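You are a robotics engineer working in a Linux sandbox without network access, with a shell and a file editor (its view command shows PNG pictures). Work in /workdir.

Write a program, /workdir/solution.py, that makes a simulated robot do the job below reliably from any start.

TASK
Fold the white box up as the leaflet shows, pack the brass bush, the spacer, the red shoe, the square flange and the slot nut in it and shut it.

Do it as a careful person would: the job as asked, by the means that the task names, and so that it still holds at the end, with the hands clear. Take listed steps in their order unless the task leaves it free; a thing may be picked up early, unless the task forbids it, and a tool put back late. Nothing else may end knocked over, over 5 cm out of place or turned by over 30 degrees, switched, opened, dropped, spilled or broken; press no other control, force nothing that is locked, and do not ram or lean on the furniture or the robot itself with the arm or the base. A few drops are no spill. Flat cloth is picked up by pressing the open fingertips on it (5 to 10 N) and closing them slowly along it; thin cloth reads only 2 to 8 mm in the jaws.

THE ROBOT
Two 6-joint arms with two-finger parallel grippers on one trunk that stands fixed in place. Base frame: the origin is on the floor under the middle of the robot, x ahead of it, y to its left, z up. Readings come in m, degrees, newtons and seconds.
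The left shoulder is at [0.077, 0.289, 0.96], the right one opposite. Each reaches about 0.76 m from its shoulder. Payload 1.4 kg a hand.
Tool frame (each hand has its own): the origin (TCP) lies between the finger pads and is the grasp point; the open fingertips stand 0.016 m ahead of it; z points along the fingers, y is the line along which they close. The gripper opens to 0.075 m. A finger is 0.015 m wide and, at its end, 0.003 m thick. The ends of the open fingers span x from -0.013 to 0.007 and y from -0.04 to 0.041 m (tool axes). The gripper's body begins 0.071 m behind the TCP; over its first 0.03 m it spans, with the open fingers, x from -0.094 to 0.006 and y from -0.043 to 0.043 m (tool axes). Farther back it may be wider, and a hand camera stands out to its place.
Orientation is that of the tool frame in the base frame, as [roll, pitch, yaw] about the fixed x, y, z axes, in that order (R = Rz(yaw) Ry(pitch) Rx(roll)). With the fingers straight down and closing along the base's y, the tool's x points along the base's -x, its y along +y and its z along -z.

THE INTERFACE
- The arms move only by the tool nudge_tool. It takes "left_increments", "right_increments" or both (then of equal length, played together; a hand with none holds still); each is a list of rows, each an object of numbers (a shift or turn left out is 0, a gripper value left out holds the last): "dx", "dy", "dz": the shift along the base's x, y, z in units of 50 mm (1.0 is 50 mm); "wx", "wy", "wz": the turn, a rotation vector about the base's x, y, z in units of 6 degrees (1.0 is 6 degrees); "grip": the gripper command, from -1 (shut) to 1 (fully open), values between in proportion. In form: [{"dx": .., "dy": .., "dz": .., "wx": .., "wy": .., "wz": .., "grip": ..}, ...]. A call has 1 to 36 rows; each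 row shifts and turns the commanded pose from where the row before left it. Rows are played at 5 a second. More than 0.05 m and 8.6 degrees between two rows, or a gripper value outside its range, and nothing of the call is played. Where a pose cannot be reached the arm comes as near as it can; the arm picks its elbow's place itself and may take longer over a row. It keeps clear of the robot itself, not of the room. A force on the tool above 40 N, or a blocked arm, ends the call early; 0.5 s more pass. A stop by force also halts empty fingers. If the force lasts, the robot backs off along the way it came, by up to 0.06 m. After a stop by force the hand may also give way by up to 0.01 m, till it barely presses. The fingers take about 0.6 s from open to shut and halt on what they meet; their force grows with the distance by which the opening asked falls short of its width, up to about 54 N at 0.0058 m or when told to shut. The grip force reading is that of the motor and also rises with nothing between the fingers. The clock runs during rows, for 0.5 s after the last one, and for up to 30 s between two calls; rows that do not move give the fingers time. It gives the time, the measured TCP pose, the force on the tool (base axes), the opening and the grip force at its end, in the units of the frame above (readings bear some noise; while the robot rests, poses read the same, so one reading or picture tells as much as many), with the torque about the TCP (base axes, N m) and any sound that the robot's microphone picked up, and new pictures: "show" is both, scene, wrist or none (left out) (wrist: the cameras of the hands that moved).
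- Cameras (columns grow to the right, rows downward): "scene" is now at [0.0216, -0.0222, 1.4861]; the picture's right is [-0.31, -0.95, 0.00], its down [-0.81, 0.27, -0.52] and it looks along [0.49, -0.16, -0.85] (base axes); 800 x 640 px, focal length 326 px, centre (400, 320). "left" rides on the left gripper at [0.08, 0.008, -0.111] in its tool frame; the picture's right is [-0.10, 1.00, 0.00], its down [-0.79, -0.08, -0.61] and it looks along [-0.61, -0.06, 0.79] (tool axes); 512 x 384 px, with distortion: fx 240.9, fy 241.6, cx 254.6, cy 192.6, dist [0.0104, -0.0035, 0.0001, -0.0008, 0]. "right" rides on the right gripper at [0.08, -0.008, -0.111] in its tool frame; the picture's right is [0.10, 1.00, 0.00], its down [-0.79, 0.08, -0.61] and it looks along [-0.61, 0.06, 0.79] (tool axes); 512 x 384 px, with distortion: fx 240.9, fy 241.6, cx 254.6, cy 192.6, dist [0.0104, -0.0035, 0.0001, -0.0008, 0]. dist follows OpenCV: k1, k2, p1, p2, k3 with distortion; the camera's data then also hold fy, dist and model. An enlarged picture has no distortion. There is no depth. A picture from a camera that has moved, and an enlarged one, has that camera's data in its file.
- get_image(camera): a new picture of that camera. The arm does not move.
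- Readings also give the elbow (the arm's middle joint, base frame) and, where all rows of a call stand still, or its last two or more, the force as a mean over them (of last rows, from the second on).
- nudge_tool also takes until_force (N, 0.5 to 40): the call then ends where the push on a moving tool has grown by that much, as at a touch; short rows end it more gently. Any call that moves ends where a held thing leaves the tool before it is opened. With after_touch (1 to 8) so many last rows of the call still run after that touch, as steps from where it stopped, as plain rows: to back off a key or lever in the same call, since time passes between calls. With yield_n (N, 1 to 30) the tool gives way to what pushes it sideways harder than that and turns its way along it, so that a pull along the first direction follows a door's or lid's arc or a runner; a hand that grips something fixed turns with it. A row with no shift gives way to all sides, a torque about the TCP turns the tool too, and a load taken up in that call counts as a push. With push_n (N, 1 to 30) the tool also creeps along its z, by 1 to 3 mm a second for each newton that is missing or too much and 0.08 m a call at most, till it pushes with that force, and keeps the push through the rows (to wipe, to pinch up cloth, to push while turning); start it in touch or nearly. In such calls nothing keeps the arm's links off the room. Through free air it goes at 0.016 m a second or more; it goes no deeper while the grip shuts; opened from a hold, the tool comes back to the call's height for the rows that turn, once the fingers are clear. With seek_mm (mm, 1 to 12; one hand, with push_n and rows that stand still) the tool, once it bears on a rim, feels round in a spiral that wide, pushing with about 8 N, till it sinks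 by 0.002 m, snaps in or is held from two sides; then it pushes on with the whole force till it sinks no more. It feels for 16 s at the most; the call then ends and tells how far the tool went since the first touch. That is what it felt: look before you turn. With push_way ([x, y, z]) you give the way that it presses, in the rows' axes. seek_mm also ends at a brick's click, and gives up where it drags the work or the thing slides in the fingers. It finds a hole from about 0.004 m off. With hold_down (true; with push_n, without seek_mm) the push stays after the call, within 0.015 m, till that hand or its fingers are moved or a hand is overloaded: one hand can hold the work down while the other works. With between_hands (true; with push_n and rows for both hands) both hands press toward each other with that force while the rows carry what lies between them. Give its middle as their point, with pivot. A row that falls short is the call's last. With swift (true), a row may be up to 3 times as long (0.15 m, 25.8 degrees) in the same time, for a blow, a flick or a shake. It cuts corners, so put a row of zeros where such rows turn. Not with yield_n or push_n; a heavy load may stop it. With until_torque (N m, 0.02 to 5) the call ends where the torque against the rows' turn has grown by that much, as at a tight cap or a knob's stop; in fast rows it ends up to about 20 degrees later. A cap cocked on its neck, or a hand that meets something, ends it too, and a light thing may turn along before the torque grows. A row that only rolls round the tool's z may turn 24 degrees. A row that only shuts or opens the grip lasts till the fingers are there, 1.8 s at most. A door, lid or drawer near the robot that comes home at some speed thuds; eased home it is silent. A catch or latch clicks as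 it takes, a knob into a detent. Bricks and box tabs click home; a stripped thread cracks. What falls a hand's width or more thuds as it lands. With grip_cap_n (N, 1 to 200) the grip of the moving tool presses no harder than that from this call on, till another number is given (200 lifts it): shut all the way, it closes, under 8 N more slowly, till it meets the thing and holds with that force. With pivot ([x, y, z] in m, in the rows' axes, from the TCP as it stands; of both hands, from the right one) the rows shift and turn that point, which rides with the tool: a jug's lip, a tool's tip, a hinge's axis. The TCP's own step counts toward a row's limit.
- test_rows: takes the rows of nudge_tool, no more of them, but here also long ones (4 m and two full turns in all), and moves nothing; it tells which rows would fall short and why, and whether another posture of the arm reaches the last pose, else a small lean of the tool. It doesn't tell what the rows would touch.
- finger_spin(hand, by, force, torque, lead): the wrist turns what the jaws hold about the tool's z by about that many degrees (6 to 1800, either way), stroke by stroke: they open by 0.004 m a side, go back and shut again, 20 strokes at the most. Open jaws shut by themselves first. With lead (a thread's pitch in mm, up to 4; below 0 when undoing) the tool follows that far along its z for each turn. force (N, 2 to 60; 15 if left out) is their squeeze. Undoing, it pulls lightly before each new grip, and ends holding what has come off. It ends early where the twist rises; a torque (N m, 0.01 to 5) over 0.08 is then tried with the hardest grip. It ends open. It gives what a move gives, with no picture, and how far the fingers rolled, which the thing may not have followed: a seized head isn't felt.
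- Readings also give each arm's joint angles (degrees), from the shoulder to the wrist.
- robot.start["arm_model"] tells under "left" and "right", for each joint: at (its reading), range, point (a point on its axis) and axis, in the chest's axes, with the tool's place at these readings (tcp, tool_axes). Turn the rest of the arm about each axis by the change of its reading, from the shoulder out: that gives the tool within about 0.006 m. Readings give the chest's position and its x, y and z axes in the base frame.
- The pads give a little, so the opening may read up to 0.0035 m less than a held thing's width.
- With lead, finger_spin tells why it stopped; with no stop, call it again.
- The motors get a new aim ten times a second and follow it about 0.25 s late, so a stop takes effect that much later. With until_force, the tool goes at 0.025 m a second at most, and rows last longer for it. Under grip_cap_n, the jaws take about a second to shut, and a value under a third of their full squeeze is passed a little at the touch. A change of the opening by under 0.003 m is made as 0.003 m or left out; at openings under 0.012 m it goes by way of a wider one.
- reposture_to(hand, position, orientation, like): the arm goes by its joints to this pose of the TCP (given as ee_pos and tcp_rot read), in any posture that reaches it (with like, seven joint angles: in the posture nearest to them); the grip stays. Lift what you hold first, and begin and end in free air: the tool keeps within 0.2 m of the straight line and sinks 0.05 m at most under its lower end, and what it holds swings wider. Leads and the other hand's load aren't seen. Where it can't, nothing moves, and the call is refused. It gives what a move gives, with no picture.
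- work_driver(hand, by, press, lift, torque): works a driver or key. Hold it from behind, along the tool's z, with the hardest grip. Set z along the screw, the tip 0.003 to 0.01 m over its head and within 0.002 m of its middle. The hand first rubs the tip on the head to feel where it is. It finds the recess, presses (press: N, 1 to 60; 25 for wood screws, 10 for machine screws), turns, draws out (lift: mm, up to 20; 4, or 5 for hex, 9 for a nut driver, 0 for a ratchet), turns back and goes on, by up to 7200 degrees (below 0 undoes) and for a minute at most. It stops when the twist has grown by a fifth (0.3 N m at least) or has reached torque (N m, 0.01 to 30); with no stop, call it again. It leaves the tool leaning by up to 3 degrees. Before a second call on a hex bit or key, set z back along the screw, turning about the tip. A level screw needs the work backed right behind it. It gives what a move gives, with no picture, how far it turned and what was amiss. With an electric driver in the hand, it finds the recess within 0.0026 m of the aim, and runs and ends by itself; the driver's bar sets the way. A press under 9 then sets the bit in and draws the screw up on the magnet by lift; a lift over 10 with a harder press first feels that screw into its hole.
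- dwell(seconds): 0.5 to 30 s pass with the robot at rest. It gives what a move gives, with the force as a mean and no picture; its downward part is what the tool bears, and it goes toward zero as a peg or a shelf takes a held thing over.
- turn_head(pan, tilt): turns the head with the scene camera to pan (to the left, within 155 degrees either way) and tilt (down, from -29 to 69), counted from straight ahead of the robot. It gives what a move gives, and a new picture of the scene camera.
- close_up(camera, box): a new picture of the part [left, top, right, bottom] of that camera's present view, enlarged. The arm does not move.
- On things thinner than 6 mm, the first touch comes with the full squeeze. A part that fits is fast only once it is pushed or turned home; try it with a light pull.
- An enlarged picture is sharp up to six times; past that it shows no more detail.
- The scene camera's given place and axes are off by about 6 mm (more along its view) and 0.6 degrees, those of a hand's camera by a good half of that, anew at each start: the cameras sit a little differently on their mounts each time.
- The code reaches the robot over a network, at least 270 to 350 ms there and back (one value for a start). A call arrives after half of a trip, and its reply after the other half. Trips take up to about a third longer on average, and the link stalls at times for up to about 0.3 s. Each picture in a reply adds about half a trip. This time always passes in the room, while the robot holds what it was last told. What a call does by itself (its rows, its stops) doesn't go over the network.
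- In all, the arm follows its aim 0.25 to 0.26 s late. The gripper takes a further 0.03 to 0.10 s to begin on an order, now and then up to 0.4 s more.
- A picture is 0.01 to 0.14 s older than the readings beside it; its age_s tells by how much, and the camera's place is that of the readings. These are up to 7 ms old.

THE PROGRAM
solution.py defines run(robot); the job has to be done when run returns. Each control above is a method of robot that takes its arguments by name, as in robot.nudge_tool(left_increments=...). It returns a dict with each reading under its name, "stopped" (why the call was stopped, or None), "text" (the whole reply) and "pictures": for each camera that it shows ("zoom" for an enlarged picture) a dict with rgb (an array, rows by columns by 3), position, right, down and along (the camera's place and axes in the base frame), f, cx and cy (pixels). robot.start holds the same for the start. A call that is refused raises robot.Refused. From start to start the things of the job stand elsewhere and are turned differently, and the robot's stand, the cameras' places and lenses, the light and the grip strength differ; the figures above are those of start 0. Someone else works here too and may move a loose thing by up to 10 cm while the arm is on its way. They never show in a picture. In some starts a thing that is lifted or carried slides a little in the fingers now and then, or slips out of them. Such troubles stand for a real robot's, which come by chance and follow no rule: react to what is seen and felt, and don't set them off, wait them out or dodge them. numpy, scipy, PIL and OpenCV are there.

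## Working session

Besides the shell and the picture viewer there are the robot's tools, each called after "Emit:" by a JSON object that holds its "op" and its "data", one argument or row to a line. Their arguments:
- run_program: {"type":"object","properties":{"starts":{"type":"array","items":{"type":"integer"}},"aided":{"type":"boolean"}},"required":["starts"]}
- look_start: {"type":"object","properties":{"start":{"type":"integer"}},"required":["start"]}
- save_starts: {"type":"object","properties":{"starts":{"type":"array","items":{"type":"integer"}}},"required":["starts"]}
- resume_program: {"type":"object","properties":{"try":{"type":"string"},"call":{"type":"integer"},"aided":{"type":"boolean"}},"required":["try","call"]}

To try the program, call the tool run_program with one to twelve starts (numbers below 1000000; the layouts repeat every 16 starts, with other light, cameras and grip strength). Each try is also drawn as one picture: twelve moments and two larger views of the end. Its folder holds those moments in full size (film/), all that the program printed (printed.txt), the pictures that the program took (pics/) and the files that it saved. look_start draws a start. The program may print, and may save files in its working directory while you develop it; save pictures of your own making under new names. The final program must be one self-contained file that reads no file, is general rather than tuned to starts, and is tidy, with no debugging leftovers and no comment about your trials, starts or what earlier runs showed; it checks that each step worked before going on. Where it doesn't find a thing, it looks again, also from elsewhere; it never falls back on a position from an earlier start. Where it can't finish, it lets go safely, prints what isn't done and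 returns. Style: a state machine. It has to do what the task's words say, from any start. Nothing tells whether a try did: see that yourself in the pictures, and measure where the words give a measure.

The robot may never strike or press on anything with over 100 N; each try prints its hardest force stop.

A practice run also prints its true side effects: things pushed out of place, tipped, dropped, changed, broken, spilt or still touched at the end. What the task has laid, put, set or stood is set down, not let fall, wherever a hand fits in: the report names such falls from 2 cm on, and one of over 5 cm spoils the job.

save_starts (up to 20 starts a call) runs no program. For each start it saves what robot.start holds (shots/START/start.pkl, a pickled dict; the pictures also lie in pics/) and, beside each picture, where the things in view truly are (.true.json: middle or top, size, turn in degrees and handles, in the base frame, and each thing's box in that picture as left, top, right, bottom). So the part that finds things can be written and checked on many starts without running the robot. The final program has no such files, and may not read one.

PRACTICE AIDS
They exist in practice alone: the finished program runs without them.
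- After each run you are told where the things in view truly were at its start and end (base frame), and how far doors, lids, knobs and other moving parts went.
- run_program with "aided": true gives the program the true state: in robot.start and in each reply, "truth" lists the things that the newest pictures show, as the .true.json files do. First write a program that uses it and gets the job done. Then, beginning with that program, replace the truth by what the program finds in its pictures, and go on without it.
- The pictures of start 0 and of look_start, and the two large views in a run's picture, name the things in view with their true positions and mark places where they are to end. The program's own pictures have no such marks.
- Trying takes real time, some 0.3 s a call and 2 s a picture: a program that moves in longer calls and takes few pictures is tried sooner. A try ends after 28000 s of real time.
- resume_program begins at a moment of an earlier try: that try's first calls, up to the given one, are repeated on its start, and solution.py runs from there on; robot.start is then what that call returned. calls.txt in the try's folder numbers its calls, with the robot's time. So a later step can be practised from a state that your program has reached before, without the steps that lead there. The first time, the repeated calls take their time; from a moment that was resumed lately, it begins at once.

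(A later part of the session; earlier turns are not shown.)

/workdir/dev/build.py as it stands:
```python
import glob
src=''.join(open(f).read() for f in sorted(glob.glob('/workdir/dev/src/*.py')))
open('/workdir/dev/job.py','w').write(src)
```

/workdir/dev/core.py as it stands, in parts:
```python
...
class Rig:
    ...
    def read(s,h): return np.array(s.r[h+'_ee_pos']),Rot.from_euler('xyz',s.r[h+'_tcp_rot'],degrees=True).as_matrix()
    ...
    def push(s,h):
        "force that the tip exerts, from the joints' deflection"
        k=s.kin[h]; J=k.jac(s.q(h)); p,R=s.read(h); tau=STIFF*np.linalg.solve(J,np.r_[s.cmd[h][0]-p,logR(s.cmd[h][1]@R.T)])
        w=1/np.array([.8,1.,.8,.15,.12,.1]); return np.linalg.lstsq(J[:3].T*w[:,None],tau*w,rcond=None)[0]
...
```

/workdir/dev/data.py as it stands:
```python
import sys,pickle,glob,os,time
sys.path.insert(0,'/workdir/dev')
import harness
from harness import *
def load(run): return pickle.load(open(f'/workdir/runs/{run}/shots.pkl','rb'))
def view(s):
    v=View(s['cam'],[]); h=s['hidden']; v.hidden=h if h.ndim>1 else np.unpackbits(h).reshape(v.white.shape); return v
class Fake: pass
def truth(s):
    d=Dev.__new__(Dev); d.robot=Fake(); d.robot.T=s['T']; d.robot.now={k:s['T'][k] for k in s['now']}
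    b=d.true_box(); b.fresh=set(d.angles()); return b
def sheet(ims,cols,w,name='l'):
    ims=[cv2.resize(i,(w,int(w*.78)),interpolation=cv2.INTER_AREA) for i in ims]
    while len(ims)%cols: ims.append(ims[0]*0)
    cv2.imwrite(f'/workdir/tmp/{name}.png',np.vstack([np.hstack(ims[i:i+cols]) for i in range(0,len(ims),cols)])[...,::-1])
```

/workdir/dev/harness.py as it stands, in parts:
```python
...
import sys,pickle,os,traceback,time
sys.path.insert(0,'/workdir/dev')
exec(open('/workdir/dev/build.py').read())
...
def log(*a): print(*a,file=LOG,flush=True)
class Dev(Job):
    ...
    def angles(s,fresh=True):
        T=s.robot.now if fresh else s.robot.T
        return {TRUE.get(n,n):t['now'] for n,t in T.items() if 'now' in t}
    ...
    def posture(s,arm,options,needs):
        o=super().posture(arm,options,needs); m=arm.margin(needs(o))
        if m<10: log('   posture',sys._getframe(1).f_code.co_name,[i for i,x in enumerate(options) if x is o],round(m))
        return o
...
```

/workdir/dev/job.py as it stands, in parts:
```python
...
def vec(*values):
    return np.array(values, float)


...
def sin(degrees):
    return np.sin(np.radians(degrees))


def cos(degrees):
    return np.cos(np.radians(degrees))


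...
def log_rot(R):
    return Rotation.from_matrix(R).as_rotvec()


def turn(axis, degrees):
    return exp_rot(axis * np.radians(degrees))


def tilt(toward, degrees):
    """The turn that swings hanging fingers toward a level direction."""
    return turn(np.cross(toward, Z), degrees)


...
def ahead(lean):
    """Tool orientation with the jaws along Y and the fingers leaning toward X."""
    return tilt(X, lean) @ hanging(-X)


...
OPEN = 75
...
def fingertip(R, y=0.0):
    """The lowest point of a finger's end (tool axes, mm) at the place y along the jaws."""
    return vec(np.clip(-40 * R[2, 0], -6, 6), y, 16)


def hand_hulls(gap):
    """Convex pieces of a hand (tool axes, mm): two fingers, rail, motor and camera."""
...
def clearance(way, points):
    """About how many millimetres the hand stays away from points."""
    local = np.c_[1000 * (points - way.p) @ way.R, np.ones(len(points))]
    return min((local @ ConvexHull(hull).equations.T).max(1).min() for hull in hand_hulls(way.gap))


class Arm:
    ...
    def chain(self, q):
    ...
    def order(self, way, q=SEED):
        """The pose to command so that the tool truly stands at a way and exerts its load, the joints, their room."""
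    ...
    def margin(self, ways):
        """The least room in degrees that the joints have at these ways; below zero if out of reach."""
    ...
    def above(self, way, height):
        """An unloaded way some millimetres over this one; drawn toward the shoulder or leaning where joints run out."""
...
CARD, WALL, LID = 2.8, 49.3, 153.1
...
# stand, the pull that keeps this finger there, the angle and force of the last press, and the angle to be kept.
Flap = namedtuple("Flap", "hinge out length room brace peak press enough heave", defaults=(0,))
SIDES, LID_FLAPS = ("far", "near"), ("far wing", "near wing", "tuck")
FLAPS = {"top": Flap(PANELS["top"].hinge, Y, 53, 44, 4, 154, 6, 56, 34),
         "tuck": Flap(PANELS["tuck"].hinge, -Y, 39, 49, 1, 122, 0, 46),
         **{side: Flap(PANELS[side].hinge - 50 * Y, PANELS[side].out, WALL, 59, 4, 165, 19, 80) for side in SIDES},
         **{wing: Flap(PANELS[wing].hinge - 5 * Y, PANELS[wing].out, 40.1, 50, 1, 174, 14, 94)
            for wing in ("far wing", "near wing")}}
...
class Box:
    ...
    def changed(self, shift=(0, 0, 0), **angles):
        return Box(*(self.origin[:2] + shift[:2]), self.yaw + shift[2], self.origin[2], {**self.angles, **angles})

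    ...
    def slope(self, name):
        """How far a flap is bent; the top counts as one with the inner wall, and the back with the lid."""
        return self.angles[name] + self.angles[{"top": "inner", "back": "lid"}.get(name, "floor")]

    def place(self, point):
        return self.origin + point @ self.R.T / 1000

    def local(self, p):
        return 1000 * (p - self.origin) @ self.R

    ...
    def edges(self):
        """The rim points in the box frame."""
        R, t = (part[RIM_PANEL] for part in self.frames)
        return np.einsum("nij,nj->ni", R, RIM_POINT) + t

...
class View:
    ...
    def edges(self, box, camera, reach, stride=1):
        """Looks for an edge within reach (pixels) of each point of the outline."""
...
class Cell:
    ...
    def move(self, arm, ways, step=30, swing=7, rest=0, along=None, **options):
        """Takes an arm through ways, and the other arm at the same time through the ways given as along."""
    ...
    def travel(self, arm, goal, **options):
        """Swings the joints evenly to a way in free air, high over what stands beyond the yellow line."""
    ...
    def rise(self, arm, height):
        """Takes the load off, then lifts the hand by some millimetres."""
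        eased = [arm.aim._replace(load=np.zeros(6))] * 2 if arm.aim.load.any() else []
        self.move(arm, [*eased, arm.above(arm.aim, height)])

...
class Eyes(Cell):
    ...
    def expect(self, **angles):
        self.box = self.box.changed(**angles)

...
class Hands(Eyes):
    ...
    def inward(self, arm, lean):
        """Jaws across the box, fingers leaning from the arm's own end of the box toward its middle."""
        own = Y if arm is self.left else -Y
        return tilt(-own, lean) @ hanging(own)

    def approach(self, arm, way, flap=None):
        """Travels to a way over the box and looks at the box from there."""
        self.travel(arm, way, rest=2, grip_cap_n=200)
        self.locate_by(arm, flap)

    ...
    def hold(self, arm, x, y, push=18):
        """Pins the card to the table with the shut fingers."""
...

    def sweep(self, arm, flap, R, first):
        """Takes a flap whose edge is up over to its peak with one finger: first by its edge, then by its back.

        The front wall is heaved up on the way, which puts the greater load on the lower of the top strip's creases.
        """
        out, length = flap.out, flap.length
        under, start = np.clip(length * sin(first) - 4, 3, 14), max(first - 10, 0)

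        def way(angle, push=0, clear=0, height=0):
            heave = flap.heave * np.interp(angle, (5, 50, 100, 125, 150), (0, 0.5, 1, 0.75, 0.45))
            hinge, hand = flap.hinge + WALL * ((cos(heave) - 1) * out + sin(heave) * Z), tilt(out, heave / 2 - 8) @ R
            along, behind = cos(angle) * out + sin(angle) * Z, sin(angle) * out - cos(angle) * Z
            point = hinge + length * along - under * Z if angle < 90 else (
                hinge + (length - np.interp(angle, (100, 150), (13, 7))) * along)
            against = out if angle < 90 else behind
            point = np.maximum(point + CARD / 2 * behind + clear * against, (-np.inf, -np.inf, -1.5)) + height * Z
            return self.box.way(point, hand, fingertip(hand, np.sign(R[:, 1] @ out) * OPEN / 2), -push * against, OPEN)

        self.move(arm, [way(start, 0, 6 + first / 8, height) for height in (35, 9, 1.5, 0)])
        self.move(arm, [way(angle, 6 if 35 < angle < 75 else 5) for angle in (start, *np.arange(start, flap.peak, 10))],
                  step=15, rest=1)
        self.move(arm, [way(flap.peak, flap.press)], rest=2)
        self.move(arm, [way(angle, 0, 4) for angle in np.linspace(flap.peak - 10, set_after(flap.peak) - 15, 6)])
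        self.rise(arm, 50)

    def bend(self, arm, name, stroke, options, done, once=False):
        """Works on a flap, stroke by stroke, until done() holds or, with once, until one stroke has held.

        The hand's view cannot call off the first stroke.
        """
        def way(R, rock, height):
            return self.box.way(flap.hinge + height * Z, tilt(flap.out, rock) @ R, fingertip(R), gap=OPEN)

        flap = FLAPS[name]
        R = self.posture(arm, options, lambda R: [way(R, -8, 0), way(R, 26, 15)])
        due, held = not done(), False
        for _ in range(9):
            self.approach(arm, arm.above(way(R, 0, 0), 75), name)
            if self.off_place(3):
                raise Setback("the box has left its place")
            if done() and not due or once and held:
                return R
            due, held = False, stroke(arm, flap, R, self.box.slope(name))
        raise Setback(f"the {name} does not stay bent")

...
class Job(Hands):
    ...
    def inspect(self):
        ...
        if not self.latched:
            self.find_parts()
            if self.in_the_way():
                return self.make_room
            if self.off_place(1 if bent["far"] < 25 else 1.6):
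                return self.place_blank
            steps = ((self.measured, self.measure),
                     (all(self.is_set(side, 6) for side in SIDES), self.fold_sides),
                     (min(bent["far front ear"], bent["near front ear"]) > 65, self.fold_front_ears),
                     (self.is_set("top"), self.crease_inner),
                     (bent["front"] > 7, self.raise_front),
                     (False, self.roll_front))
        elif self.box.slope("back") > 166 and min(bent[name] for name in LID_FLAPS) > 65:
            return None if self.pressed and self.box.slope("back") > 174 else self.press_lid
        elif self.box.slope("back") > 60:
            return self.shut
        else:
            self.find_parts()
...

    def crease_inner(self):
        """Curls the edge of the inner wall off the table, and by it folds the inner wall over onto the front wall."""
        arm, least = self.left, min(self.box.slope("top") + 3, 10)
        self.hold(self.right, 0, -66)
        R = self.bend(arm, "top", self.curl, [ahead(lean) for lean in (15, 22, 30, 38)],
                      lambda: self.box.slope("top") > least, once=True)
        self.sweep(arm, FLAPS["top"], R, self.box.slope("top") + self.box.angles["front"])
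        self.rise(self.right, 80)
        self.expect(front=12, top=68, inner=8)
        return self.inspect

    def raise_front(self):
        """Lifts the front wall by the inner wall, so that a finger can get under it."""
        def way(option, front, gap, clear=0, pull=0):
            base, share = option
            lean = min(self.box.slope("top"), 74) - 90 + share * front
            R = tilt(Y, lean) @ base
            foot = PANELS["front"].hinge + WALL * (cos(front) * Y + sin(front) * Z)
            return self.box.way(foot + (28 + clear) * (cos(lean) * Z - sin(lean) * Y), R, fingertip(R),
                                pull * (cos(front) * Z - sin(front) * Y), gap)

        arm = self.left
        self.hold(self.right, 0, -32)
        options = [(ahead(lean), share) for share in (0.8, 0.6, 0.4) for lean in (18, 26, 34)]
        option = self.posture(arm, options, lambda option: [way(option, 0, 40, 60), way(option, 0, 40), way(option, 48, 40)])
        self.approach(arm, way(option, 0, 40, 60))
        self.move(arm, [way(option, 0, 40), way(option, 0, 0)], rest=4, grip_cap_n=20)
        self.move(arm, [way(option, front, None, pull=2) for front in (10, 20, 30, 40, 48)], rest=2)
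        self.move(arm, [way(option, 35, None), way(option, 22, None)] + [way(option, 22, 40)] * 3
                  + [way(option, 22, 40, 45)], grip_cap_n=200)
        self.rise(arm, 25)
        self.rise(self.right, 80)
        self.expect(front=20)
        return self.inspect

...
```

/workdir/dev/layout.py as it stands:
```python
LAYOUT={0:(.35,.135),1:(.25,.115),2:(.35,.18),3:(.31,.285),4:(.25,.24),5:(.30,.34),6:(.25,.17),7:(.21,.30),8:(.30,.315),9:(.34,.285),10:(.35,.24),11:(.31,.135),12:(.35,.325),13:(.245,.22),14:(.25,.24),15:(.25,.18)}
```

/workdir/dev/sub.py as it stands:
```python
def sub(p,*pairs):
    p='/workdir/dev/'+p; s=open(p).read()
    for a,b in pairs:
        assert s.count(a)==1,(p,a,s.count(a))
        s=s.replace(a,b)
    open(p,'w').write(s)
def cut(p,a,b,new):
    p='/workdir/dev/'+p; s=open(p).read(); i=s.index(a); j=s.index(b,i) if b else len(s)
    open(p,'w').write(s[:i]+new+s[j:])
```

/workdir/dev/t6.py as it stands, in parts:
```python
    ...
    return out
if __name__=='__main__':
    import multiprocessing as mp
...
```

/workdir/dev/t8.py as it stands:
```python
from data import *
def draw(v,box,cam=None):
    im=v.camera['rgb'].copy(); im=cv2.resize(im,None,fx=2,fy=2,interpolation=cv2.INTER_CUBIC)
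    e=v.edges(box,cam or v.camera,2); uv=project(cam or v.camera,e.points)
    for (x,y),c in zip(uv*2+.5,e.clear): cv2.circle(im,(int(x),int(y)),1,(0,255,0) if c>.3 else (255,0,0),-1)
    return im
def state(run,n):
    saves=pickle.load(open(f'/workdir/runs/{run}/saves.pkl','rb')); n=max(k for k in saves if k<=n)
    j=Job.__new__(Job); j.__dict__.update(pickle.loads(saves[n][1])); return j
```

View /workdir/runs/122_start47/film.png

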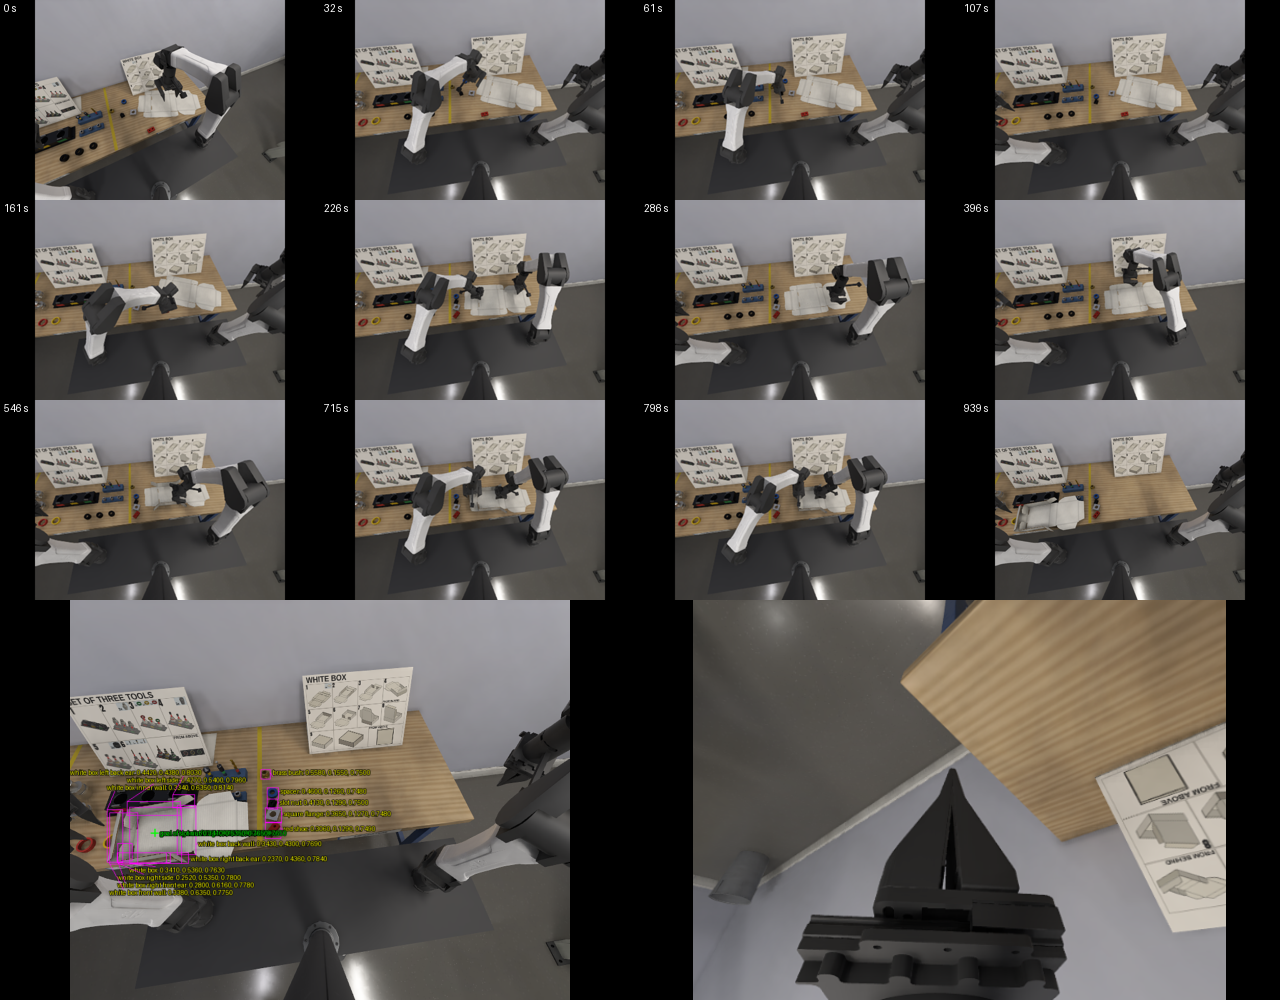

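```bash
cd /workdir/dev; cat > /tmp/t2.py <<'EOF'
import sys; sys.path.insert(0,'/workdir/dev')
from t8 import *
import re
from scipy.optimize import minimize
def dist(A,B):
    a=A.mean(0); b=B.mean(0)
    for i in range(400):
        d=a-b; sa=A[(A@d).argmin()]; sb=B[(B@d).argmax()]; e=(sa-sb)-d; t=np.clip(-d@e/(e@e+1e-12),0,1); a=a+t*(sa-a); b=b+t*(sb-b)
    return 1000*np.linalg.norm(a-b)
def pieces(arm,way):
    q=arm.order(way)[1]; J=arm.chain(q)[2]
    return [way.p+h@way.R.T/1000 for h in hand_hulls(way.gap or 0)]+[np.array([a,b]) for a,b in zip(J[1:-1],J[2:])]+[np.array([J[-1],way.p-way.R[:,2]*.07])]
N=['f1','f2','rail','motor','cam','upper','fore','w1','w2','axis']
def report(j,l,r,k=4):
    A,B=pieces(j.left,l),pieces(j.right,r)
    d=sorted((round(dist(a,b)),N[i],N[m]) for i,a in enumerate(A) for m,b in enumerate(B))
    return d[:k]+[x for x in d if x[1] in N[5:] and x[2] in N[5:]][:2]
if __name__=='__main__':
    j=state('121_start45',364); b=j.box
    R=ahead(18); l=b.way(vec(0,78,5),R,fingertip(R),gap=9)
    R=tilt(-X,6)@j.inward(j.right,40); r=b.way(vec(113,-48,68),R,fingertip(R,np.sign(R[:,1]@X)*35),gap=70)
    print('refused',report(j,l,r))
    r=b.way(vec(128,-53,10),R,fingertip(R,np.sign(R[:,1]@X)*35),gap=70); print('ok',report(j,l,r))
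    R=j.inward(j.right,43); r=b.way(vec(0,-66,3),R,fingertip(R),gap=0); R=ahead(15); l=b.way(vec(0,91,35),R,fingertip(R,37),gap=75); print('ok sweep',report(j,l,r))
    for run,n in (('122_start47',282),('122_start50',330),('121_start43',300)):
        j=state(run,n); b=j.box; print(run,b.origin)
        for sl in (35,45,52):
            o=[]
            for lean in (0,8,15,25):
                R=tilt(Y,sl)@ahead(lean); r=b.way(vec(-14,108,3),R,fingertip(R,-3),-18*Z,0); R2=tilt(-Y,sl)@ahead(lean)
                o.append((round(j.right.margin([r,j.right.above(r,90)])),[round(j.left.margin([b.way(vec(x,y,z),R2,fingertip(R2,-3),gap=0) for y,z in((192,4),(118,13),(192,70))])) for x in(-55,0,55)]))
            print(sl,o)
    R=tilt(Y,45)@ahead(12); r=b.way(vec(-14,108,3),R,fingertip(R,-3),gap=0)
    for x in (-60,0,60):
        R2=tilt(-Y,45)@ahead(15); print(x,report(j,b.way(vec(x,118,13),R2,fingertip(R2,-3),gap=0),r,7))
EOF
python3 /tmp/t2.py
```

```text
refused [(54, 'w1', 'f1'), (54, 'w2', 'f1'), (62, 'rail', 'f1'), (64, 'motor', 'f1'), (160, 'w1', 'axis'), (160, 'w2', 'axis')]
ok [(56, 'rail', 'f1'), (63, 'rail', 'rail'), (69, 'f2', 'f1'), (69, 'motor', 'f1'), (182, 'w1', 'axis'), (182, 'w1', 'w2')]
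ok sweep [(29, 'f2', 'f1'), (30, 'f2', 'f2'), (37, 'f2', 'rail'), (51, 'rail', 'f1'), (172, 'w1', 'w1'), (172, 'w2', 'w1')]
122_start47 [ 0.4 -0.1  0.7]
35 [(39, [45, 36, 26]), (43, [49, 41, 32]), (47, [43, 46, 37]), (46, [33, 46, 44])]
45 [(43, [42, 39, 28]), (47, [45, 44, 35]), (51, [41, 47, 40]), (42, [30, 44, 46])]
52 [(42, [35, 34, 30]), (48, [37, 37, 36]), (48, [40, 40, 39]), (37, [29, 42, 46])]
122_start50 [ 0.5 -0.1  0.7]
35 [(29, [34, 23, 0]), (34, [40, 30, 17]), (39, [44, 36, 25]), (45, [49, 42, 33])]
45 [(32, [37, 26, 9]), (38, [42, 33, 21]), (42, [46, 38, 28]), (48, [46, 44, 36])]
52 [(35, [37, 28, 12]), (40, [39, 35, 23]), (44, [42, 39, 30]), (49, [45, 45, 37])]
121_start43 [ 0.4 -0.1  0.7]
35 [(40, [46, 39, 30]), (45, [45, 43, 35]), (49, [38, 47, 40]), (42, [23, 41, 45])]
45 [(43, [49, 42, 33]), (48, [40, 47, 39]), (48, [34, 47, 43]), (38, [22, 37, 48])]
52 [(38, [44, 42, 35]), (43, [38, 47, 41]), (46, [31, 44, 45]), (36, [22, 34, 48])]
-60 [(31, 'f2', 'f1'), (33, 'f1', 'f1'), (35, 'f2', 'f2'), (36, 'f1', 'f2'), (69, 'f2', 'rail'), (69, 'rail', 'rail'), (81, 'rail', 'f1'), (140, 'axis', 'axis'), (184, 'w2', 'axis')]
0 [(9, 'f2', 'f1'), (10, 'f1', 'f1'), (11, 'f2', 'f2'), (12, 'f1', 'f2'), (61, 'rail', 'rail'), (68, 'f2', 'rail'), (70, 'rail', 'f1'), (131, 'axis', 'axis'), (184, 'w2', 'axis')]
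60 [(46, 'f2', 'f1'), (50, 'f1', 'f1'), (50, 'f2', 'f2'), (52, 'f1', 'f2'), (70, 'rail', 'rail'), (74, 'rail', 'f1'), (80, 'f2', 'rail'), (148, 'axis', 'axis'), (190, 'axis', 'w2')]
```

```bash
cd /workdir/dev; cat > /tmp/t3.py <<'EOF'
import sys; sys.path.insert(0,'/tmp')
from t2 import *
j=state('122_start47',282); b=j.box; print({k:round(v) for k,v in b.angles.items()})
for sl in (35,45):
  for lean in (6,12,20):
    o=[]
    for x in (-20,-14,-8,-2):
        R=tilt(Y,sl)@ahead(lean); c=[]
        for ear in (78,91):
            bb=b.changed(**{'far front ear':ear,'near front ear':ear}); e=bb.edges(); e=e[e[:,2]>9]
            c.append(min(clearance(b.way(vec(x,110,h),R,fingertip(R,3),gap=0),bb.place(e)) for h in (3,15,30)))
        o.append(round(min(c)))
    print(sl,lean,o)
R=tilt(Y,45)@ahead(12); r=b.way(vec(-10,110,3),R,fingertip(R,3),gap=0)
for x in (-45,20,30):
    R2=tilt(-Y,45)@ahead(15); print(x,report(j,b.way(vec(x,119,15),R2,fingertip(R2,-3),gap=0),r,5))
EOF
python3 /tmp/t3.py
```

```text
{'floor': 0, 'front': -2, 'top': 3, 'inner': -1, 'back': -2, 'lid': 2, 'tuck': 4, 'far': 86, 'far front ear': 80, 'far back ear': -33, 'far wing': 2, 'near': 87, 'near front ear': 83, 'near back ear': -39, 'near wing': 1}
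35 6 [-4, -6, -6, -6]
35 12 [-2, -3, -6, -6]
35 20 [-7, -3, 0, -4]
45 6 [-7, -8, -8, -8]
45 12 [-2, -6, -7, -7]
45 20 [-7, -4, -2, -6]
-45 [(26, 'f2', 'f1'), (28, 'f1', 'f1'), (30, 'f2', 'f2'), (31, 'f1', 'f2'), (68, 'f2', 'rail'), (140, 'axis', 'axis'), (194, 'w2', 'axis')]
20 [(19, 'f2', 'f1'), (20, 'f1', 'f1'), (23, 'f2', 'f2'), (24, 'f1', 'f2'), (67, 'rail', 'rail'), (136, 'axis', 'axis'), (190, 'axis', 'w2')]
30 [(24, 'f2', 'f1'), (26, 'f1', 'f1'), (28, 'f2', 'f2'), (30, 'f1', 'f2'), (68, 'rail', 'rail'), (139, 'axis', 'axis'), (190, 'axis', 'w2')]
```

```bash
cd /workdir/dev; cat > x1.py <<'EOF'
import harness
from harness import *
class T(Dev):
    def roll_front(self):
        def way(base, y, height, gap, push=4, slant=45, down=0, jaws=None):
            R = tilt(-Y, slant) @ base
            return self.box.way(vec(0, y, height), R, fingertip(R, gap / 2), -push * Y - down * Z, gap if jaws is None else jaws)
        arm = self.left
        self.hold(self.right, 0, -60)
        base = self.posture(arm, [ahead(lean) for lean in (10, 18, 26, 34)], lambda R: [
            way(R, 130, 3, OPEN), way(R, 81, 38, OPEN), way(R, 83, 5, 10, slant=0), way(R, 83, 80, 30, slant=0)])
        self.approach(arm, way(base, 150, 75, OPEN, 0))
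        self.move(arm, [way(base, y, height, OPEN, push) for y, height, push in (
            (146, 12, 0), (143, 1, 0), (127, 1, 1), (118, 5, 4), (110, 16, 4), (102, 26, 4), (92, 32, 4), (81, 35, 4))],
            step=15, rest=2)
        self.move(arm, [way(base, 82, 35, gap, 3) for gap in (66, 58, 50, 43)])
        self.move(arm, [way(base, 83, height, gap, 3, slant, down) for slant, gap, height, down in (
            (33, 39, 31, 1), (20, 36, 26, 3), (10, 33, 22, 6), (0, 30, 17, 10))], swing=5)
        self.move(arm, [way(base, 83, 17, gap, 1, 0, 7) for gap in (26, 26, 25)])
        heard = self.clicks
        for cap,slant,out in ((8,0,0),(13,0,0),(18,0,0),(13,-6,5),(20,-6,8),(13,6,0)):
            log('cap',cap,slant,out)
            self.move(arm, [way(base, 84, 22, 20, 0, 0)] * 3, grip_cap_n=200)
            self.move(arm, [way(base, 83, 24, 10, 0, slant, 0, jaws=0)], rest=6, grip_cap_n=cap)
            for h,down in ((22,cap),(16,1.4*cap),(9,min(1.6*cap,28))):
                self.move(arm, [way(base, 83, h, 10, -out, slant, down, jaws=0)], step=4,rest=2)
            if self.clicks > heard: break
            self.move(arm, [way(base, 83, 9, 10, 0, slant, 3, jaws=0)])
EOF
cat > ../solution.py <<'EOF'
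import sys; sys.path.insert(0,'/workdir/dev'); import harness, x1
def run(robot): harness.run(robot,most=1,setbacks=0,resume=('122_start47',332),cls=x1.T)
EOF
python3 -c "import x1"
```

```text
(no output)
```

Emit:
{"op": "resume_program", "data": {
  "try": "122_start47",
  "call": 332,
  "aided": true
}}

```text
start 47: the program ran to its end; ended at 861 s after 44 calls; force stops 1, the hardest at 41 N; side effects: sample box is still touched; sample box front is still touched; sample box inner is still touched; picture: runs/123_start47/film.png
truly, at the start (base frame, m): white box middle [0.472, -0.233, 0.741], turned 158.0 degrees; brass bush middle [0.558, 0.155, 0.75], turned -80.0 degrees; white box inside top [0.471, -0.235, 0.743], turned 158.0 degrees; spacer middle [0.603, 0.045, 0.748], turned -55.0 degrees; red shoe middle [0.283, -0.074, 0.749], turned -85.0 degrees; square flange middle [0.473, 0.001, 0.748], turned -108.0 degrees; slot nut middle [0.484, 0.086, 0.75], turned 11.0 degrees; black collet nut middle [0.339, 0.479, 0.752], turned 0.0 degrees; black collet nut middle [0.339, 0.394, 0.752], turned 0.0 degrees; spring collet middle [0.459, 0.364, 0.762], turned 0.0 degrees; black collet nut middle [0.339, 0.309, 0.752], turned 0.0 degrees; white box right side middle [0.369, -0.192, 0.741], turned to 0.0 degrees (shut 90.0, open 0.0); white box right back ear middle [0.329, -0.29, 0.741], turned to 0.0 degrees (shut 90.0, open 0.0); spring collet middle [0.459, 0.309, 0.762], turned 0.0 degrees; countersink middle [0.559, 0.364, 0.788], turned 0.0 degrees; yellow marker ring middle [0.339, 0.699, 0.747], turned 0.0 degrees
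truly, at the end (base frame, m): white box middle [0.398, -0.118, 0.741], turned 177.0 degrees; brass bush middle [0.558, 0.155, 0.75], turned -80.0 degrees; white box inside top [0.398, -0.119, 0.743], turned 177.0 degrees; spacer middle [0.46, 0.126, 0.748], turned -52.0 degrees; red shoe middle [0.306, 0.129, 0.749], turned -41.0 degrees; square flange middle [0.365, 0.127, 0.748], turned -22.0 degrees; slot nut middle [0.413, 0.129, 0.75], turned -21.0 degrees; white box inner wall middle [0.402, -0.042, 0.77], turned to 119.1 degrees (shut 90.0, open 0.0); white box front wall middle [0.402, -0.036, 0.766], turned to 90.5 degrees (shut 90.0, open 0.0); white box wall top middle [0.402, -0.04, 0.792], turned to 60.3 degrees (shut 90.0, open 0.0); white box back wall middle [0.393, -0.224, 0.741], turned to 0.2 degrees (shut 90.0, open 0.0); white box left front ear middle [0.46, -0.042, 0.767], turned to 90.0 degrees (shut 90.0, open 0.0); white box right front ear middle [0.344, -0.037, 0.767], turned to 90.0 degrees (shut 90.0, open 0.0); white box left back ear middle [0.495, -0.224, 0.765], turned to -33.5 degrees (shut 90.0, open 0.0); white box left side middle [0.485, -0.122, 0.766], turned to 87.9 degrees (shut 90.0, open 0.0); white box right side middle [0.311, -0.113, 0.766], turned to 88.5 degrees (shut 90.0, open 0.0)
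truly, parts that move: white box right side turns from 90 (shut) to 0 (open) degrees: 0 at the start, 0 to 161.4 on the way, 88.5 at the end; white box right back ear turns from 90 (shut) to 0 (open) degrees: 0 at the start, -78.8 to 0.3 on the way, -39.2 at the end; white box back wall turns from 90 (shut) to 0 (open) degrees: -0 at the start, -0 to 1.1 on the way, 0.2 at the end; white box right front ear turns from 90 (shut) to 0 (open) degrees: -0 at the start, -78.8 to 152.6 on the way, 90 at the end; white box right lid wing turns from 90 (shut) to 0 (open) degrees: 0 at the start, 0 to 0.5 on the way, 0.4 at the end; white box lid turns from 90 (shut) to 0 (open) degrees: 0 at the start, -0.2 to 0.1 on the way, -0.1 at the end; white box lid flap turns from 90 (shut) to 0 (open) degrees: -0 at the start, -0 to 0.2 on the way, 0.1 at the end; white box left back ear turns from 90 (shut) to 0 (open) degrees: 0 at the start, -39.4 to 0.3 on the way, -33.5 at the end
SETBACK roll_front a move was stopped (stopped in row 4 (left hand): the force on the tool passed its limit a
```

```bash
cd /workdir/runs; d=$(ls -d 123*); sed -E 's/KEYS.*//; s/box\[[^]]*\] -?[0-9]+//' $d/log.txt | cut -c1-170 | tail -48
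```

```text
== roll_front 332 773.9
334 by r [ 403.7 -110. ] -2.4 [0.96]   | 
335 hold:1072 r [  2 -58   2] g0.0 F [ -1  -2 -17] ft18    
337 by l [ 404.1 -112.6] -2.2 [0.89]   | 
338 roll_front:13 l [-3 86 29] [-3 32 81] g75.0 F [ 0 -3  4] ft6  front=84 fF=88 nF=88  
339 roll_front:16 l [-2 81 37] [-2 50 67] g42.8/1 F [ 0 -2  1] ft5  top=4 inner=65 front=90 fF=90 nF=90  
340 roll_front:17 l [-1 51 28] [-1 82 28] g30.9/8 F [  1  -5 -20] ft22  inner=114 top=23 far=84  
343 roll_front:19 l [ 0 57 14] [ 0 82 14] g24.9/2 F [ 0 -1 -2] ft6  inner=124 top=31 far=87 near=87  STOP:row 3 (left hand): the held thing left the tool; the comman 
cap 8 0 0
346 roll_front:23 l [ 2 63 17] [ 2 84 17] g20.1/2 F [-1  1  5] ft6  inner=123 top=37 nF=90  STOP:row 3 (left hand): the held thing left the tool; the comman 
347 roll_front:24 l [ 2 64 20] [ 1 83 20] g19.3/4 F [0 1 5] ft7  inner=124 top=35  
348 roll_front:26 l [ 2 65 20] [ 2 83 20] g18.4/4 F [ 0  1 -4] ft5  top=37  
349 roll_front:26 l [ 2 83 13] [ 2 66 14] g16.9/3 F [ 0  1 -8] ft7  inner=123 top=43 far=87  
350 roll_front:26 l [ 1 68  2] [ 1 83  2] g15.1/3 F [ 0  1 -5] ft7  inner=122 top=49 near=88  
351 roll_front:28 l [ 1 69  2] [ 1 83  2] g14.9/4 F [0 1 4] ft5    
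cap 13 0 0
352 roll_front:23 l [-1 64 16] [-1 82 16] g18.1/4 F [0 1 5] ft5  inner=124 top=39  
353 roll_front:24 l [ 0 70 20] [ 0 83 20] g12.2/8 F [0 1 4] ft5  tilt1 inner=123 top=49 back=1  
354 roll_front:26 l [ 0 74 18] [ 0 83 18] g8.4/31 F [ 0  0 -8] ft8  inner=122 top=58 back=0  
355 roll_front:26 l [ 0 74 19] [ 0 83 19] g8.4/30 F [  0  -1 -20] ft23  inner=120 top=59  
356 roll_front:26 l [-2 77 15] [-2 85 15] g8.4/31 F [  0  -1 -27] ft28    
357 roll_front:28 l [-1 74 18] [-1 83 18] g8.4/31 F [  0  -1 -12] ft13  inner=120 top=60  
cap 18 0 0
358 roll_front:23 l [ 0 65 25] [ 0 83 25] g18.0/2 F [ 0  0 -4] ft1  top=47 inner=114 front=90 fF=90  
359 roll_front:24 l [ 0 73 25] [ 0 82 25] g8.9/22 F [ 0  0 -1] ft6  top=55 inner=122 front=91  
360 roll_front:26 l [ 1 73 26] [ 1 82 26] g8.5/21 F [  0  -1 -21] ft23  top=60 inner=120  
361 roll_front:26 l [-2 77 19] [-2 85 19] g8.7/22 F [  0  -1 -27] ft30  top=60 inner=119  
362 roll_front:26 l [-1 77 10] [-1 86 10] g8.9/23 F [  0  -1 -29] ft33  top=61  
363 roll_front:28 l [ 1 74 14] [ 1 83 14] g8.7/22 F [ 0 -1 -9] ft9    
cap 13 -6 5
364 roll_front:23 l [-1 62 18] [-1 82 18] g19.9/2 F [0 1 6] ft4  inner=113 front=89 top=49  
365 roll_front:24 l [-1 71 23] [-1 83 24] g11.5/8 F [ 0  0 -2] ft2  tilt1 inner=121 top=55 front=90  
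366 roll_front:26 l [ 1 74 23] [ 1 85 24] g10.3/13 F [  0   5 -14] ft16  inner=120 top=59 near=88  
367 roll_front:26 l [ 1 75 17] [ 1 85 18] g10.6/15 F [  0   5 -19] ft22  inner=119 top=60  
368 roll_front:26 l [ 2 74  6] [ 2 86  7] g11.4/13 F [  0   5 -17] ft19    
369 roll_front:28 l [ 0 74  4] [ 0 85  5] g10.6/9 F [0 0 1] ft8  tilt1   
cap 20 -6 8
370 roll_front:23 l [ 0 66 18] [ 0 85 18] g18.3/2 F [0 0 5] ft6  inner=116 front=90 top=48  
371 roll_front:24 l [-2 74 22] [-2 83 23] g9.5/25 F [0 0 4] ft4  tilt1 inner=122 front=91 top=58  
372 roll_front:26 l [ 0 75 20] [ 0 85 21] g10.0/28 F [  0   8 -19] ft21  inner=120 top=60  
373 roll_front:26 l [-1 76 16] [-1 86 17] g10.0/28 F [  0   8 -29] ft32    
375 roll_front:26 l [ 0 76 17] [-1 86 18] g9.7/26 F [0 0 0] ft13    STOP:row 4 (left hand): the force on the tool passed its limit a 
SETBACK a move was stopped (stopped in row 4 (left hand): the force on the tool passed its limit at 41 N (the readings are from after the stop); the commanded pose is now
end {'inner': 119.1, 'front': 90.5, 'top': 60.3, 'back': 0.2, 'far front ear': 90.0, 'near front ear': 90.0, 'far back ear': -33.5, 'far': 87.9, 'near': 88.5}
```

```bash
cd /workdir/dev; cat > /tmp/t3.py <<'EOF'
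import sys; sys.path.insert(0,'/tmp')
from t2 import *
j=state('122_start47',282); b=j.box; j2=state('122_start50',330)
for sl in (35,43,50):
  for roll in (-90,-60,-45,-30,30,45,60,90):
    R=tilt(Y,sl)@turn(Z,roll)@ahead(0); best=(-99,0)
    for x in (-20,-14,-8,-2,4):
        c=[]
        for ear in (78,91):
            bb=b.changed(**{'far front ear':ear,'near front ear':ear}); e=bb.edges(); e=e[e[:,2]>9]
            c.append(min(clearance(b.way(vec(x,114,h),R,fingertip(R),gap=0),bb.place(e)) for h in (3,15,30)))
        best=max(best,(round(min(c)),x))
    x=best[1]; w=b.way(vec(x,114,3),R,fingertip(R),-18*Z,0)
    low=min(b.local(w.p+h@w.R.T/1000)[:,2].min() for h in hand_hulls(0)[2:])
    amax=next(a for a in range(90,181,2) if a==180 or clearance(w,b.place(np.array([vec(xx,130.7+r*cos(a),2+r*sin(a)) for xx in range(-80,81,5) for r in (20,35,52)])))<1.4)
    R2=tilt(-Y,45)@ahead(15)
    print(sl,roll,'xaxis',R[:,0].round(1),best,'low',round(low),'flap',amax,'margin',[round(k.right.margin([k.box.way(vec(x,114,h),R,fingertip(R),gap=0) for h in(3,90)])) for k in(j,j2)],report(j,b.way(vec(30,119,15),R2,fingertip(R2,-3),gap=0),w,2)[:2])
EOF
python3 /tmp/t3.py
```

```text
35 -90 xaxis [-0.   0.8  0.6] (9, -2) low 18 flap 124 margin [-1, -1] [(22, 'f2', 'f1'), (25, 'f1', 'f1')]
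35 -60 xaxis [-0.5  0.7  0.5] (2, -2) low 13 flap 118 margin [27, 30] [(27, 'f2', 'f1'), (28, 'f1', 'f1')]
35 -45 xaxis [-0.7  0.6  0.4] (-2, -8) low 16 flap 118 margin [42, 33] [(28, 'f2', 'f1'), (29, 'f1', 'f1')]
35 -30 xaxis [-0.9  0.4  0.3] (-6, -14) low 22 flap 118 margin [42, 32] [(27, 'f2', 'f1'), (29, 'f1', 'f1')]
35 30 xaxis [-0.9 -0.4 -0.3] (6, -20) low 47 flap 94 margin [38, 27] [(10, 'f2', 'f1'), (13, 'f2', 'f2')]
35 45 xaxis [-0.7 -0.6 -0.4] (9, -8) low 51 flap 90 margin [36, 26] [(6, 'f2', 'f1'), (7, 'f2', 'f2')]
35 60 xaxis [-0.5 -0.7 -0.5] (10, -2) low 48 flap 90 margin [36, 26] [(0, 'rail', 'f1'), (4, 'f2', 'f2')]
35 90 xaxis [-0.  -0.8 -0.6] (9, -2) low 47 flap 90 margin [39, 30] [(0, 'rail', 'f2'), (6, 'f2', 'f2')]
43 -90 xaxis [-0.   0.7  0.7] (8, -2) low 2 flap 126 margin [-1, -1] [(24, 'f2', 'f1'), (26, 'f1', 'f1')]
43 -60 xaxis [-0.5  0.6  0.6] (3, -2) low -5 flap 124 margin [27, 29] [(27, 'f2', 'f1'), (28, 'f1', 'f1')]
43 -45 xaxis [-0.7  0.5  0.5] (-1, -8) low -1 flap 124 margin [41, 35] [(29, 'f2', 'f1'), (30, 'f1', 'f1')]
43 -30 xaxis [-0.9  0.4  0.3] (-4, -14) low 6 flap 126 margin [45, 35] [(28, 'f2', 'f1'), (30, 'f1', 'f1')]
43 30 xaxis [-0.9 -0.4 -0.3] (-1, -20) low 36 flap 102 margin [41, 31] [(16, 'f2', 'f1'), (17, 'f2', 'f2')]
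43 45 xaxis [-0.7 -0.5 -0.5] (4, -8) low 35 flap 96 margin [40, 30] [(11, 'f2', 'f1'), (11, 'f2', 'f2')]
43 60 xaxis [-0.5 -0.6 -0.6] (8, -2) low 28 flap 92 margin [40, 30] [(8, 'f2', 'f2'), (10, 'f2', 'f1')]
43 90 xaxis [-0.  -0.7 -0.7] (8, -2) low 27 flap 90 margin [43, 33] [(9, 'rail', 'f2'), (13, 'f2', 'f2')]
50 -90 xaxis [-0.   0.6  0.8] (8, -2) low -13 flap 130 margin [-1, -1] [(25, 'f2', 'f1'), (26, 'f1', 'f1')]
50 -60 xaxis [-0.5  0.6  0.7] (3, -2) low -20 flap 128 margin [25, 28] [(28, 'f2', 'f1'), (29, 'f1', 'f1')]
50 -45 xaxis [-0.7  0.5  0.5] (0, -8) low -16 flap 130 margin [40, 37] [(30, 'f2', 'f1'), (31, 'f1', 'f1')]
50 -30 xaxis [-0.9  0.3  0.4] (-3, -14) low -8 flap 132 margin [44, 37] [(29, 'f2', 'f1'), (31, 'f1', 'f1')]
50 30 xaxis [-0.9 -0.3 -0.4] (-7, -14) low 26 flap 108 margin [43, 33] [(17, 'f2', 'f1'), (17, 'f2', 'f2')]
50 45 xaxis [-0.7 -0.5 -0.5] (1, -8) low 19 flap 104 margin [43, 33] [(13, 'f2', 'f2'), (14, 'f2', 'f1')]
50 60 xaxis [-0.5 -0.6 -0.7] (6, -2) low 11 flap 98 margin [43, 33] [(11, 'f2', 'f2'), (13, 'f2', 'f1')]
50 90 xaxis [-0.  -0.6 -0.8] (8, -2) low 9 flap 98 margin [46, 37] [(18, 'f2', 'f2'), (21, 'rail', 'f2')]
```

```bash
cd /workdir/dev; cp -r src src_bak_1115; cat > /tmp/e1.py <<'EOF'
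exec(open('/workdir/dev/sub.py').read())
sub('src/b_box.py',
 ('"hinge out length room brace peak press enough heave", defaults=(0,))','"hinge out length room brace peak press enough")'),
 ("154, 6, 56, 34)","154, 6, 56)"))
cut('src/e_job.py','    def sweep(self','        self.move(arm, [way(start, 0, 6 + first / 8','''    def sweep(self, arm, flap, R, first):
        """Takes a flap whose edge is up over to its peak with one finger: first by its edge, then by its back."""
        out, length, hand = flap.out, flap.length, tilt(flap.out, -8) @ R
        under, start = np.clip(length * sin(first) - 4, 3, 14), max(first - 10, 0)

        def way(angle, push=0, clear=0, height=0):
            along, behind = cos(angle) * out + sin(angle) * Z, sin(angle) * out - cos(angle) * Z
            point = flap.hinge + length * along - under * Z if angle < 90 else (
                flap.hinge + (length - np.interp(angle, (100, 150), (13, 7))) * along)
            against = out if angle < 90 else behind
            point = np.maximum(point + CARD / 2 * behind + clear * against, (-np.inf, -np.inf, -1.5)) + height * Z
            return self.box.way(point, hand, fingertip(hand, np.sign(R[:, 1] @ out) * OPEN / 2), -push * against, OPEN)

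''')
sub('src/e_job.py','''    def bend(self, arm, name'''.join(['','']) and ('''    def bend(self, arm, name''','''    def knead(self, x, pin, push, last):
        """Takes the inner wall up by its edge and pushes it over, from close to its crease, till the fingers are at last.

        The left fingers, shut and slanted, work at x, while the right hand pins the card at y = pin with a push.
        Pushed from so close, the lower of the top strip's two creases gives way even if it is the stiffer one.
        """
        def way(base, angle, radius, slant=45, push=0, clear=0, height=0):
            R, behind = tilt(-Y, slant) @ base, sin(angle) * Y - cos(angle) * Z
            point = flap.hinge + x * X + radius * (cos(angle) * Y + sin(angle) * Z) + CARD / 2 * behind + clear * Y
            point[2] = max(point[2], 6 * sin(slant) - 1.5) + height
            return self.box.way(point, R, fingertip(R, -3), -push * behind, 0)

        def by_edge(base, angle, push=0, clear=0, height=0):
            slant, under = np.interp(angle, (10, 45), (22, 45)), np.interp(angle, (0, 40), (3, 8))
            edge = way(base, angle, flap.length, slant, 0, clear - under * sin(slant - 15), height - under * (angle > 8))
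            return edge._replace(load=way(base, 90, 0, slant, push).load)

        arm, flap = self.left, FLAPS["top"]
        start = np.clip(self.box.slope("top") - 10, 0, 40)
        base = self.posture(arm, [ahead(lean) for lean in (15, 22, 8, 30)],
                            lambda R: [by_edge(R, 0, 0, 30, 70), by_edge(R, 0), way(R, last, 18)])
        self.travel(arm, by_edge(base, start, 0, 20, 70))
        self.rise(self.right, 80)
        self.hold(self.right, 0, pin, push)
        self.approach(arm, by_edge(base, start, 0, 20, 70))
        self.move(arm, [by_edge(base, start, 0, 9, height) for height in (35, 9, 1.5, 0)])
        self.move(arm, [by_edge(base, angle, 5) for angle in (start, *np.arange(start, 46, 8))], step=15)
        self.move(arm, [way(base, angle, np.interp(angle, (50, 145), (16, 19)), push=np.interp(angle, (35, 60), (5, 13)))
                        for angle in np.linspace(35, last, int(last / 9))], step=10, rest=2)
        self.move(arm, [way(base, angle, 19, clear=2) for angle in np.linspace(last - 10, 30, 6)] + [way(base, 30, 19, clear=35)])
        self.rise(arm, 50)

    def bend(self, arm, name'''))
cut('src/f_job.py','    def crease_inner(self)','    def raise_front','''    def crease_top(self):
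        """Curls the edge of the inner wall off the table, and by it folds the inner wall over onto the front wall."""
        least = min(self.box.slope("top") + 3, 10)
        self.hold(self.right, 0, -66)
        self.bend(self.left, "top", self.curl, [ahead(lean) for lean in (15, 22, 30, 38)],
                  lambda: self.box.slope("top") > least, once=True)
        self.knead(35, 113, 20, 88)
        self.expect(top=35, inner=10)
        self.knead(0, -45, 20, 145)
        self.rise(self.right, 80)
        self.expect(top=68, inner=10)
        return self.inspect

''')
sub('src/f_job.py',("self.crease_inner","self.crease_top"))
sub('src/e_job.py',("                return R\n            due, held","                return\n            due, held"))
EOF
python3 /tmp/e1.py; cat > ../solution.py <<'EOF'
import sys; sys.path.insert(0,'/workdir/dev'); import harness
def run(robot): harness.run(robot,setbacks=0,resume=('122_start47',282),state='crease_top',stop='fold_back_ears',fine={'knead':3},most=8)
EOF
python3 -c "import harness"; grep -n "def knead" -A3 job.py
```

```text
1187:    def knead(self, x, pin, push, last):
1188-        """Takes the inner wall up by its edge and pushes it over, from close to its crease, till the fingers are at last.
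1189-
1190-        The left fingers, shut and slanted, work at x, while the right hand pins the card at y = pin with a push.
```

Emit:
{"op": "resume_program", "data": {
  "try": "122_start47",
  "call": 282,
  "aided": true
}}

```text
start 47: the program ran to its end; ended at 747 s after 51 calls; force stops 0; side effects: sample box is still touched; picture: runs/124_start47/film.png
truly, at the start (base frame, m): white box middle [0.472, -0.233, 0.741], turned 158.0 degrees; brass bush middle [0.558, 0.155, 0.75], turned -80.0 degrees; white box inside top [0.471, -0.235, 0.743], turned 158.0 degrees; spacer middle [0.603, 0.045, 0.748], turned -55.0 degrees; red shoe middle [0.283, -0.074, 0.749], turned -85.0 degrees; square flange middle [0.473, 0.001, 0.748], turned -108.0 degrees; slot nut middle [0.484, 0.086, 0.75], turned 11.0 degrees; black collet nut middle [0.339, 0.479, 0.752], turned 0.0 degrees; black collet nut middle [0.339, 0.394, 0.752], turned 0.0 degrees; spring collet middle [0.459, 0.364, 0.762], turned 0.0 degrees; black collet nut middle [0.339, 0.309, 0.752], turned 0.0 degrees; white box right side middle [0.369, -0.192, 0.741], turned to 0.0 degrees (shut 90.0, open 0.0); white box right back ear middle [0.329, -0.29, 0.741], turned to 0.0 degrees (shut 90.0, open 0.0); spring collet middle [0.459, 0.309, 0.762], turned 0.0 degrees; countersink middle [0.559, 0.364, 0.788], turned 0.0 degrees; yellow marker ring middle [0.339, 0.699, 0.747], turned 0.0 degrees
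truly, at the end (base frame, m): white box middle [0.397, -0.118, 0.741], turned 178.0 degrees; brass bush middle [0.558, 0.155, 0.75], turned -80.0 degrees; white box inside top [0.397, -0.119, 0.743], turned 178.0 degrees; spacer middle [0.46, 0.126, 0.748], turned -52.0 degrees; red shoe middle [0.306, 0.129, 0.749], turned -41.0 degrees; square flange middle [0.365, 0.127, 0.748], turned -22.0 degrees; slot nut middle [0.413, 0.129, 0.75], turned -21.0 degrees; white box back wall middle [0.392, -0.224, 0.741], turned to 0.1 degrees (shut 90.0, open 0.0); white box left side middle [0.485, -0.121, 0.766], turned to 84.7 degrees (shut 90.0, open 0.0); white box right side middle [0.309, -0.114, 0.766], turned to 87.5 degrees (shut 90.0, open 0.0); white box left back ear middle [0.496, -0.223, 0.764], turned to -33.7 degrees (shut 90.0, open 0.0); white box inner wall middle [0.403, 0.044, 0.744], turned to 4.6 degrees (shut 90.0, open 0.0); white box right back ear middle [0.288, -0.213, 0.765], turned to -39.2 degrees (shut 90.0, open 0.0); white box wall top middle [0.402, 0.017, 0.742], turned to 0.8 degrees (shut 90.0, open 0.0); white box right front ear middle [0.342, -0.033, 0.767], turned to 82.0 degrees (shut 90.0, open 0.0); white box left front ear middle [0.46, -0.037, 0.769], turned to 79.4 degrees (shut 90.0, open 0.0)
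truly, parts that move: white box right side turns from 90 (shut) to 0 (open) degrees: 0 at the start, 0 to 161.4 on the way, 87.5 at the end; white box right back ear turns from 90 (shut) to 0 (open) degrees: 0 at the start, -78.8 to 0.3 on the way, -39.2 at the end; white box back wall turns from 90 (shut) to 0 (open) degrees: -0 at the start, -0 to 0.2 on the way, 0.1 at the end; white box right front ear turns from 90 (shut) to 0 (open) degrees: -0 at the start, -78.8 to 152.6 on the way, 82 at the end; white box right lid wing turns from 90 (shut) to 0 (open) degrees: 0 at the start, 0 to 0.5 on the way, 0.5 at the end; white box lid turns from 90 (shut) to 0 (open) degrees: 0 at the start, -0.2 to 0.1 on the way, -0.2 at the end; white box lid flap turns from 90 (shut) to 0 (open) degrees: -0 at the start, -0 to 0.2 on the way, 0.2 at the end; white box left back ear turns from 90 (shut) to 0 (open) degrees: 0 at the start, -39.4 to 0.3 on the way, -33.7 at the end
SETBACK crease_top the left hand does not see the box as it should be
```

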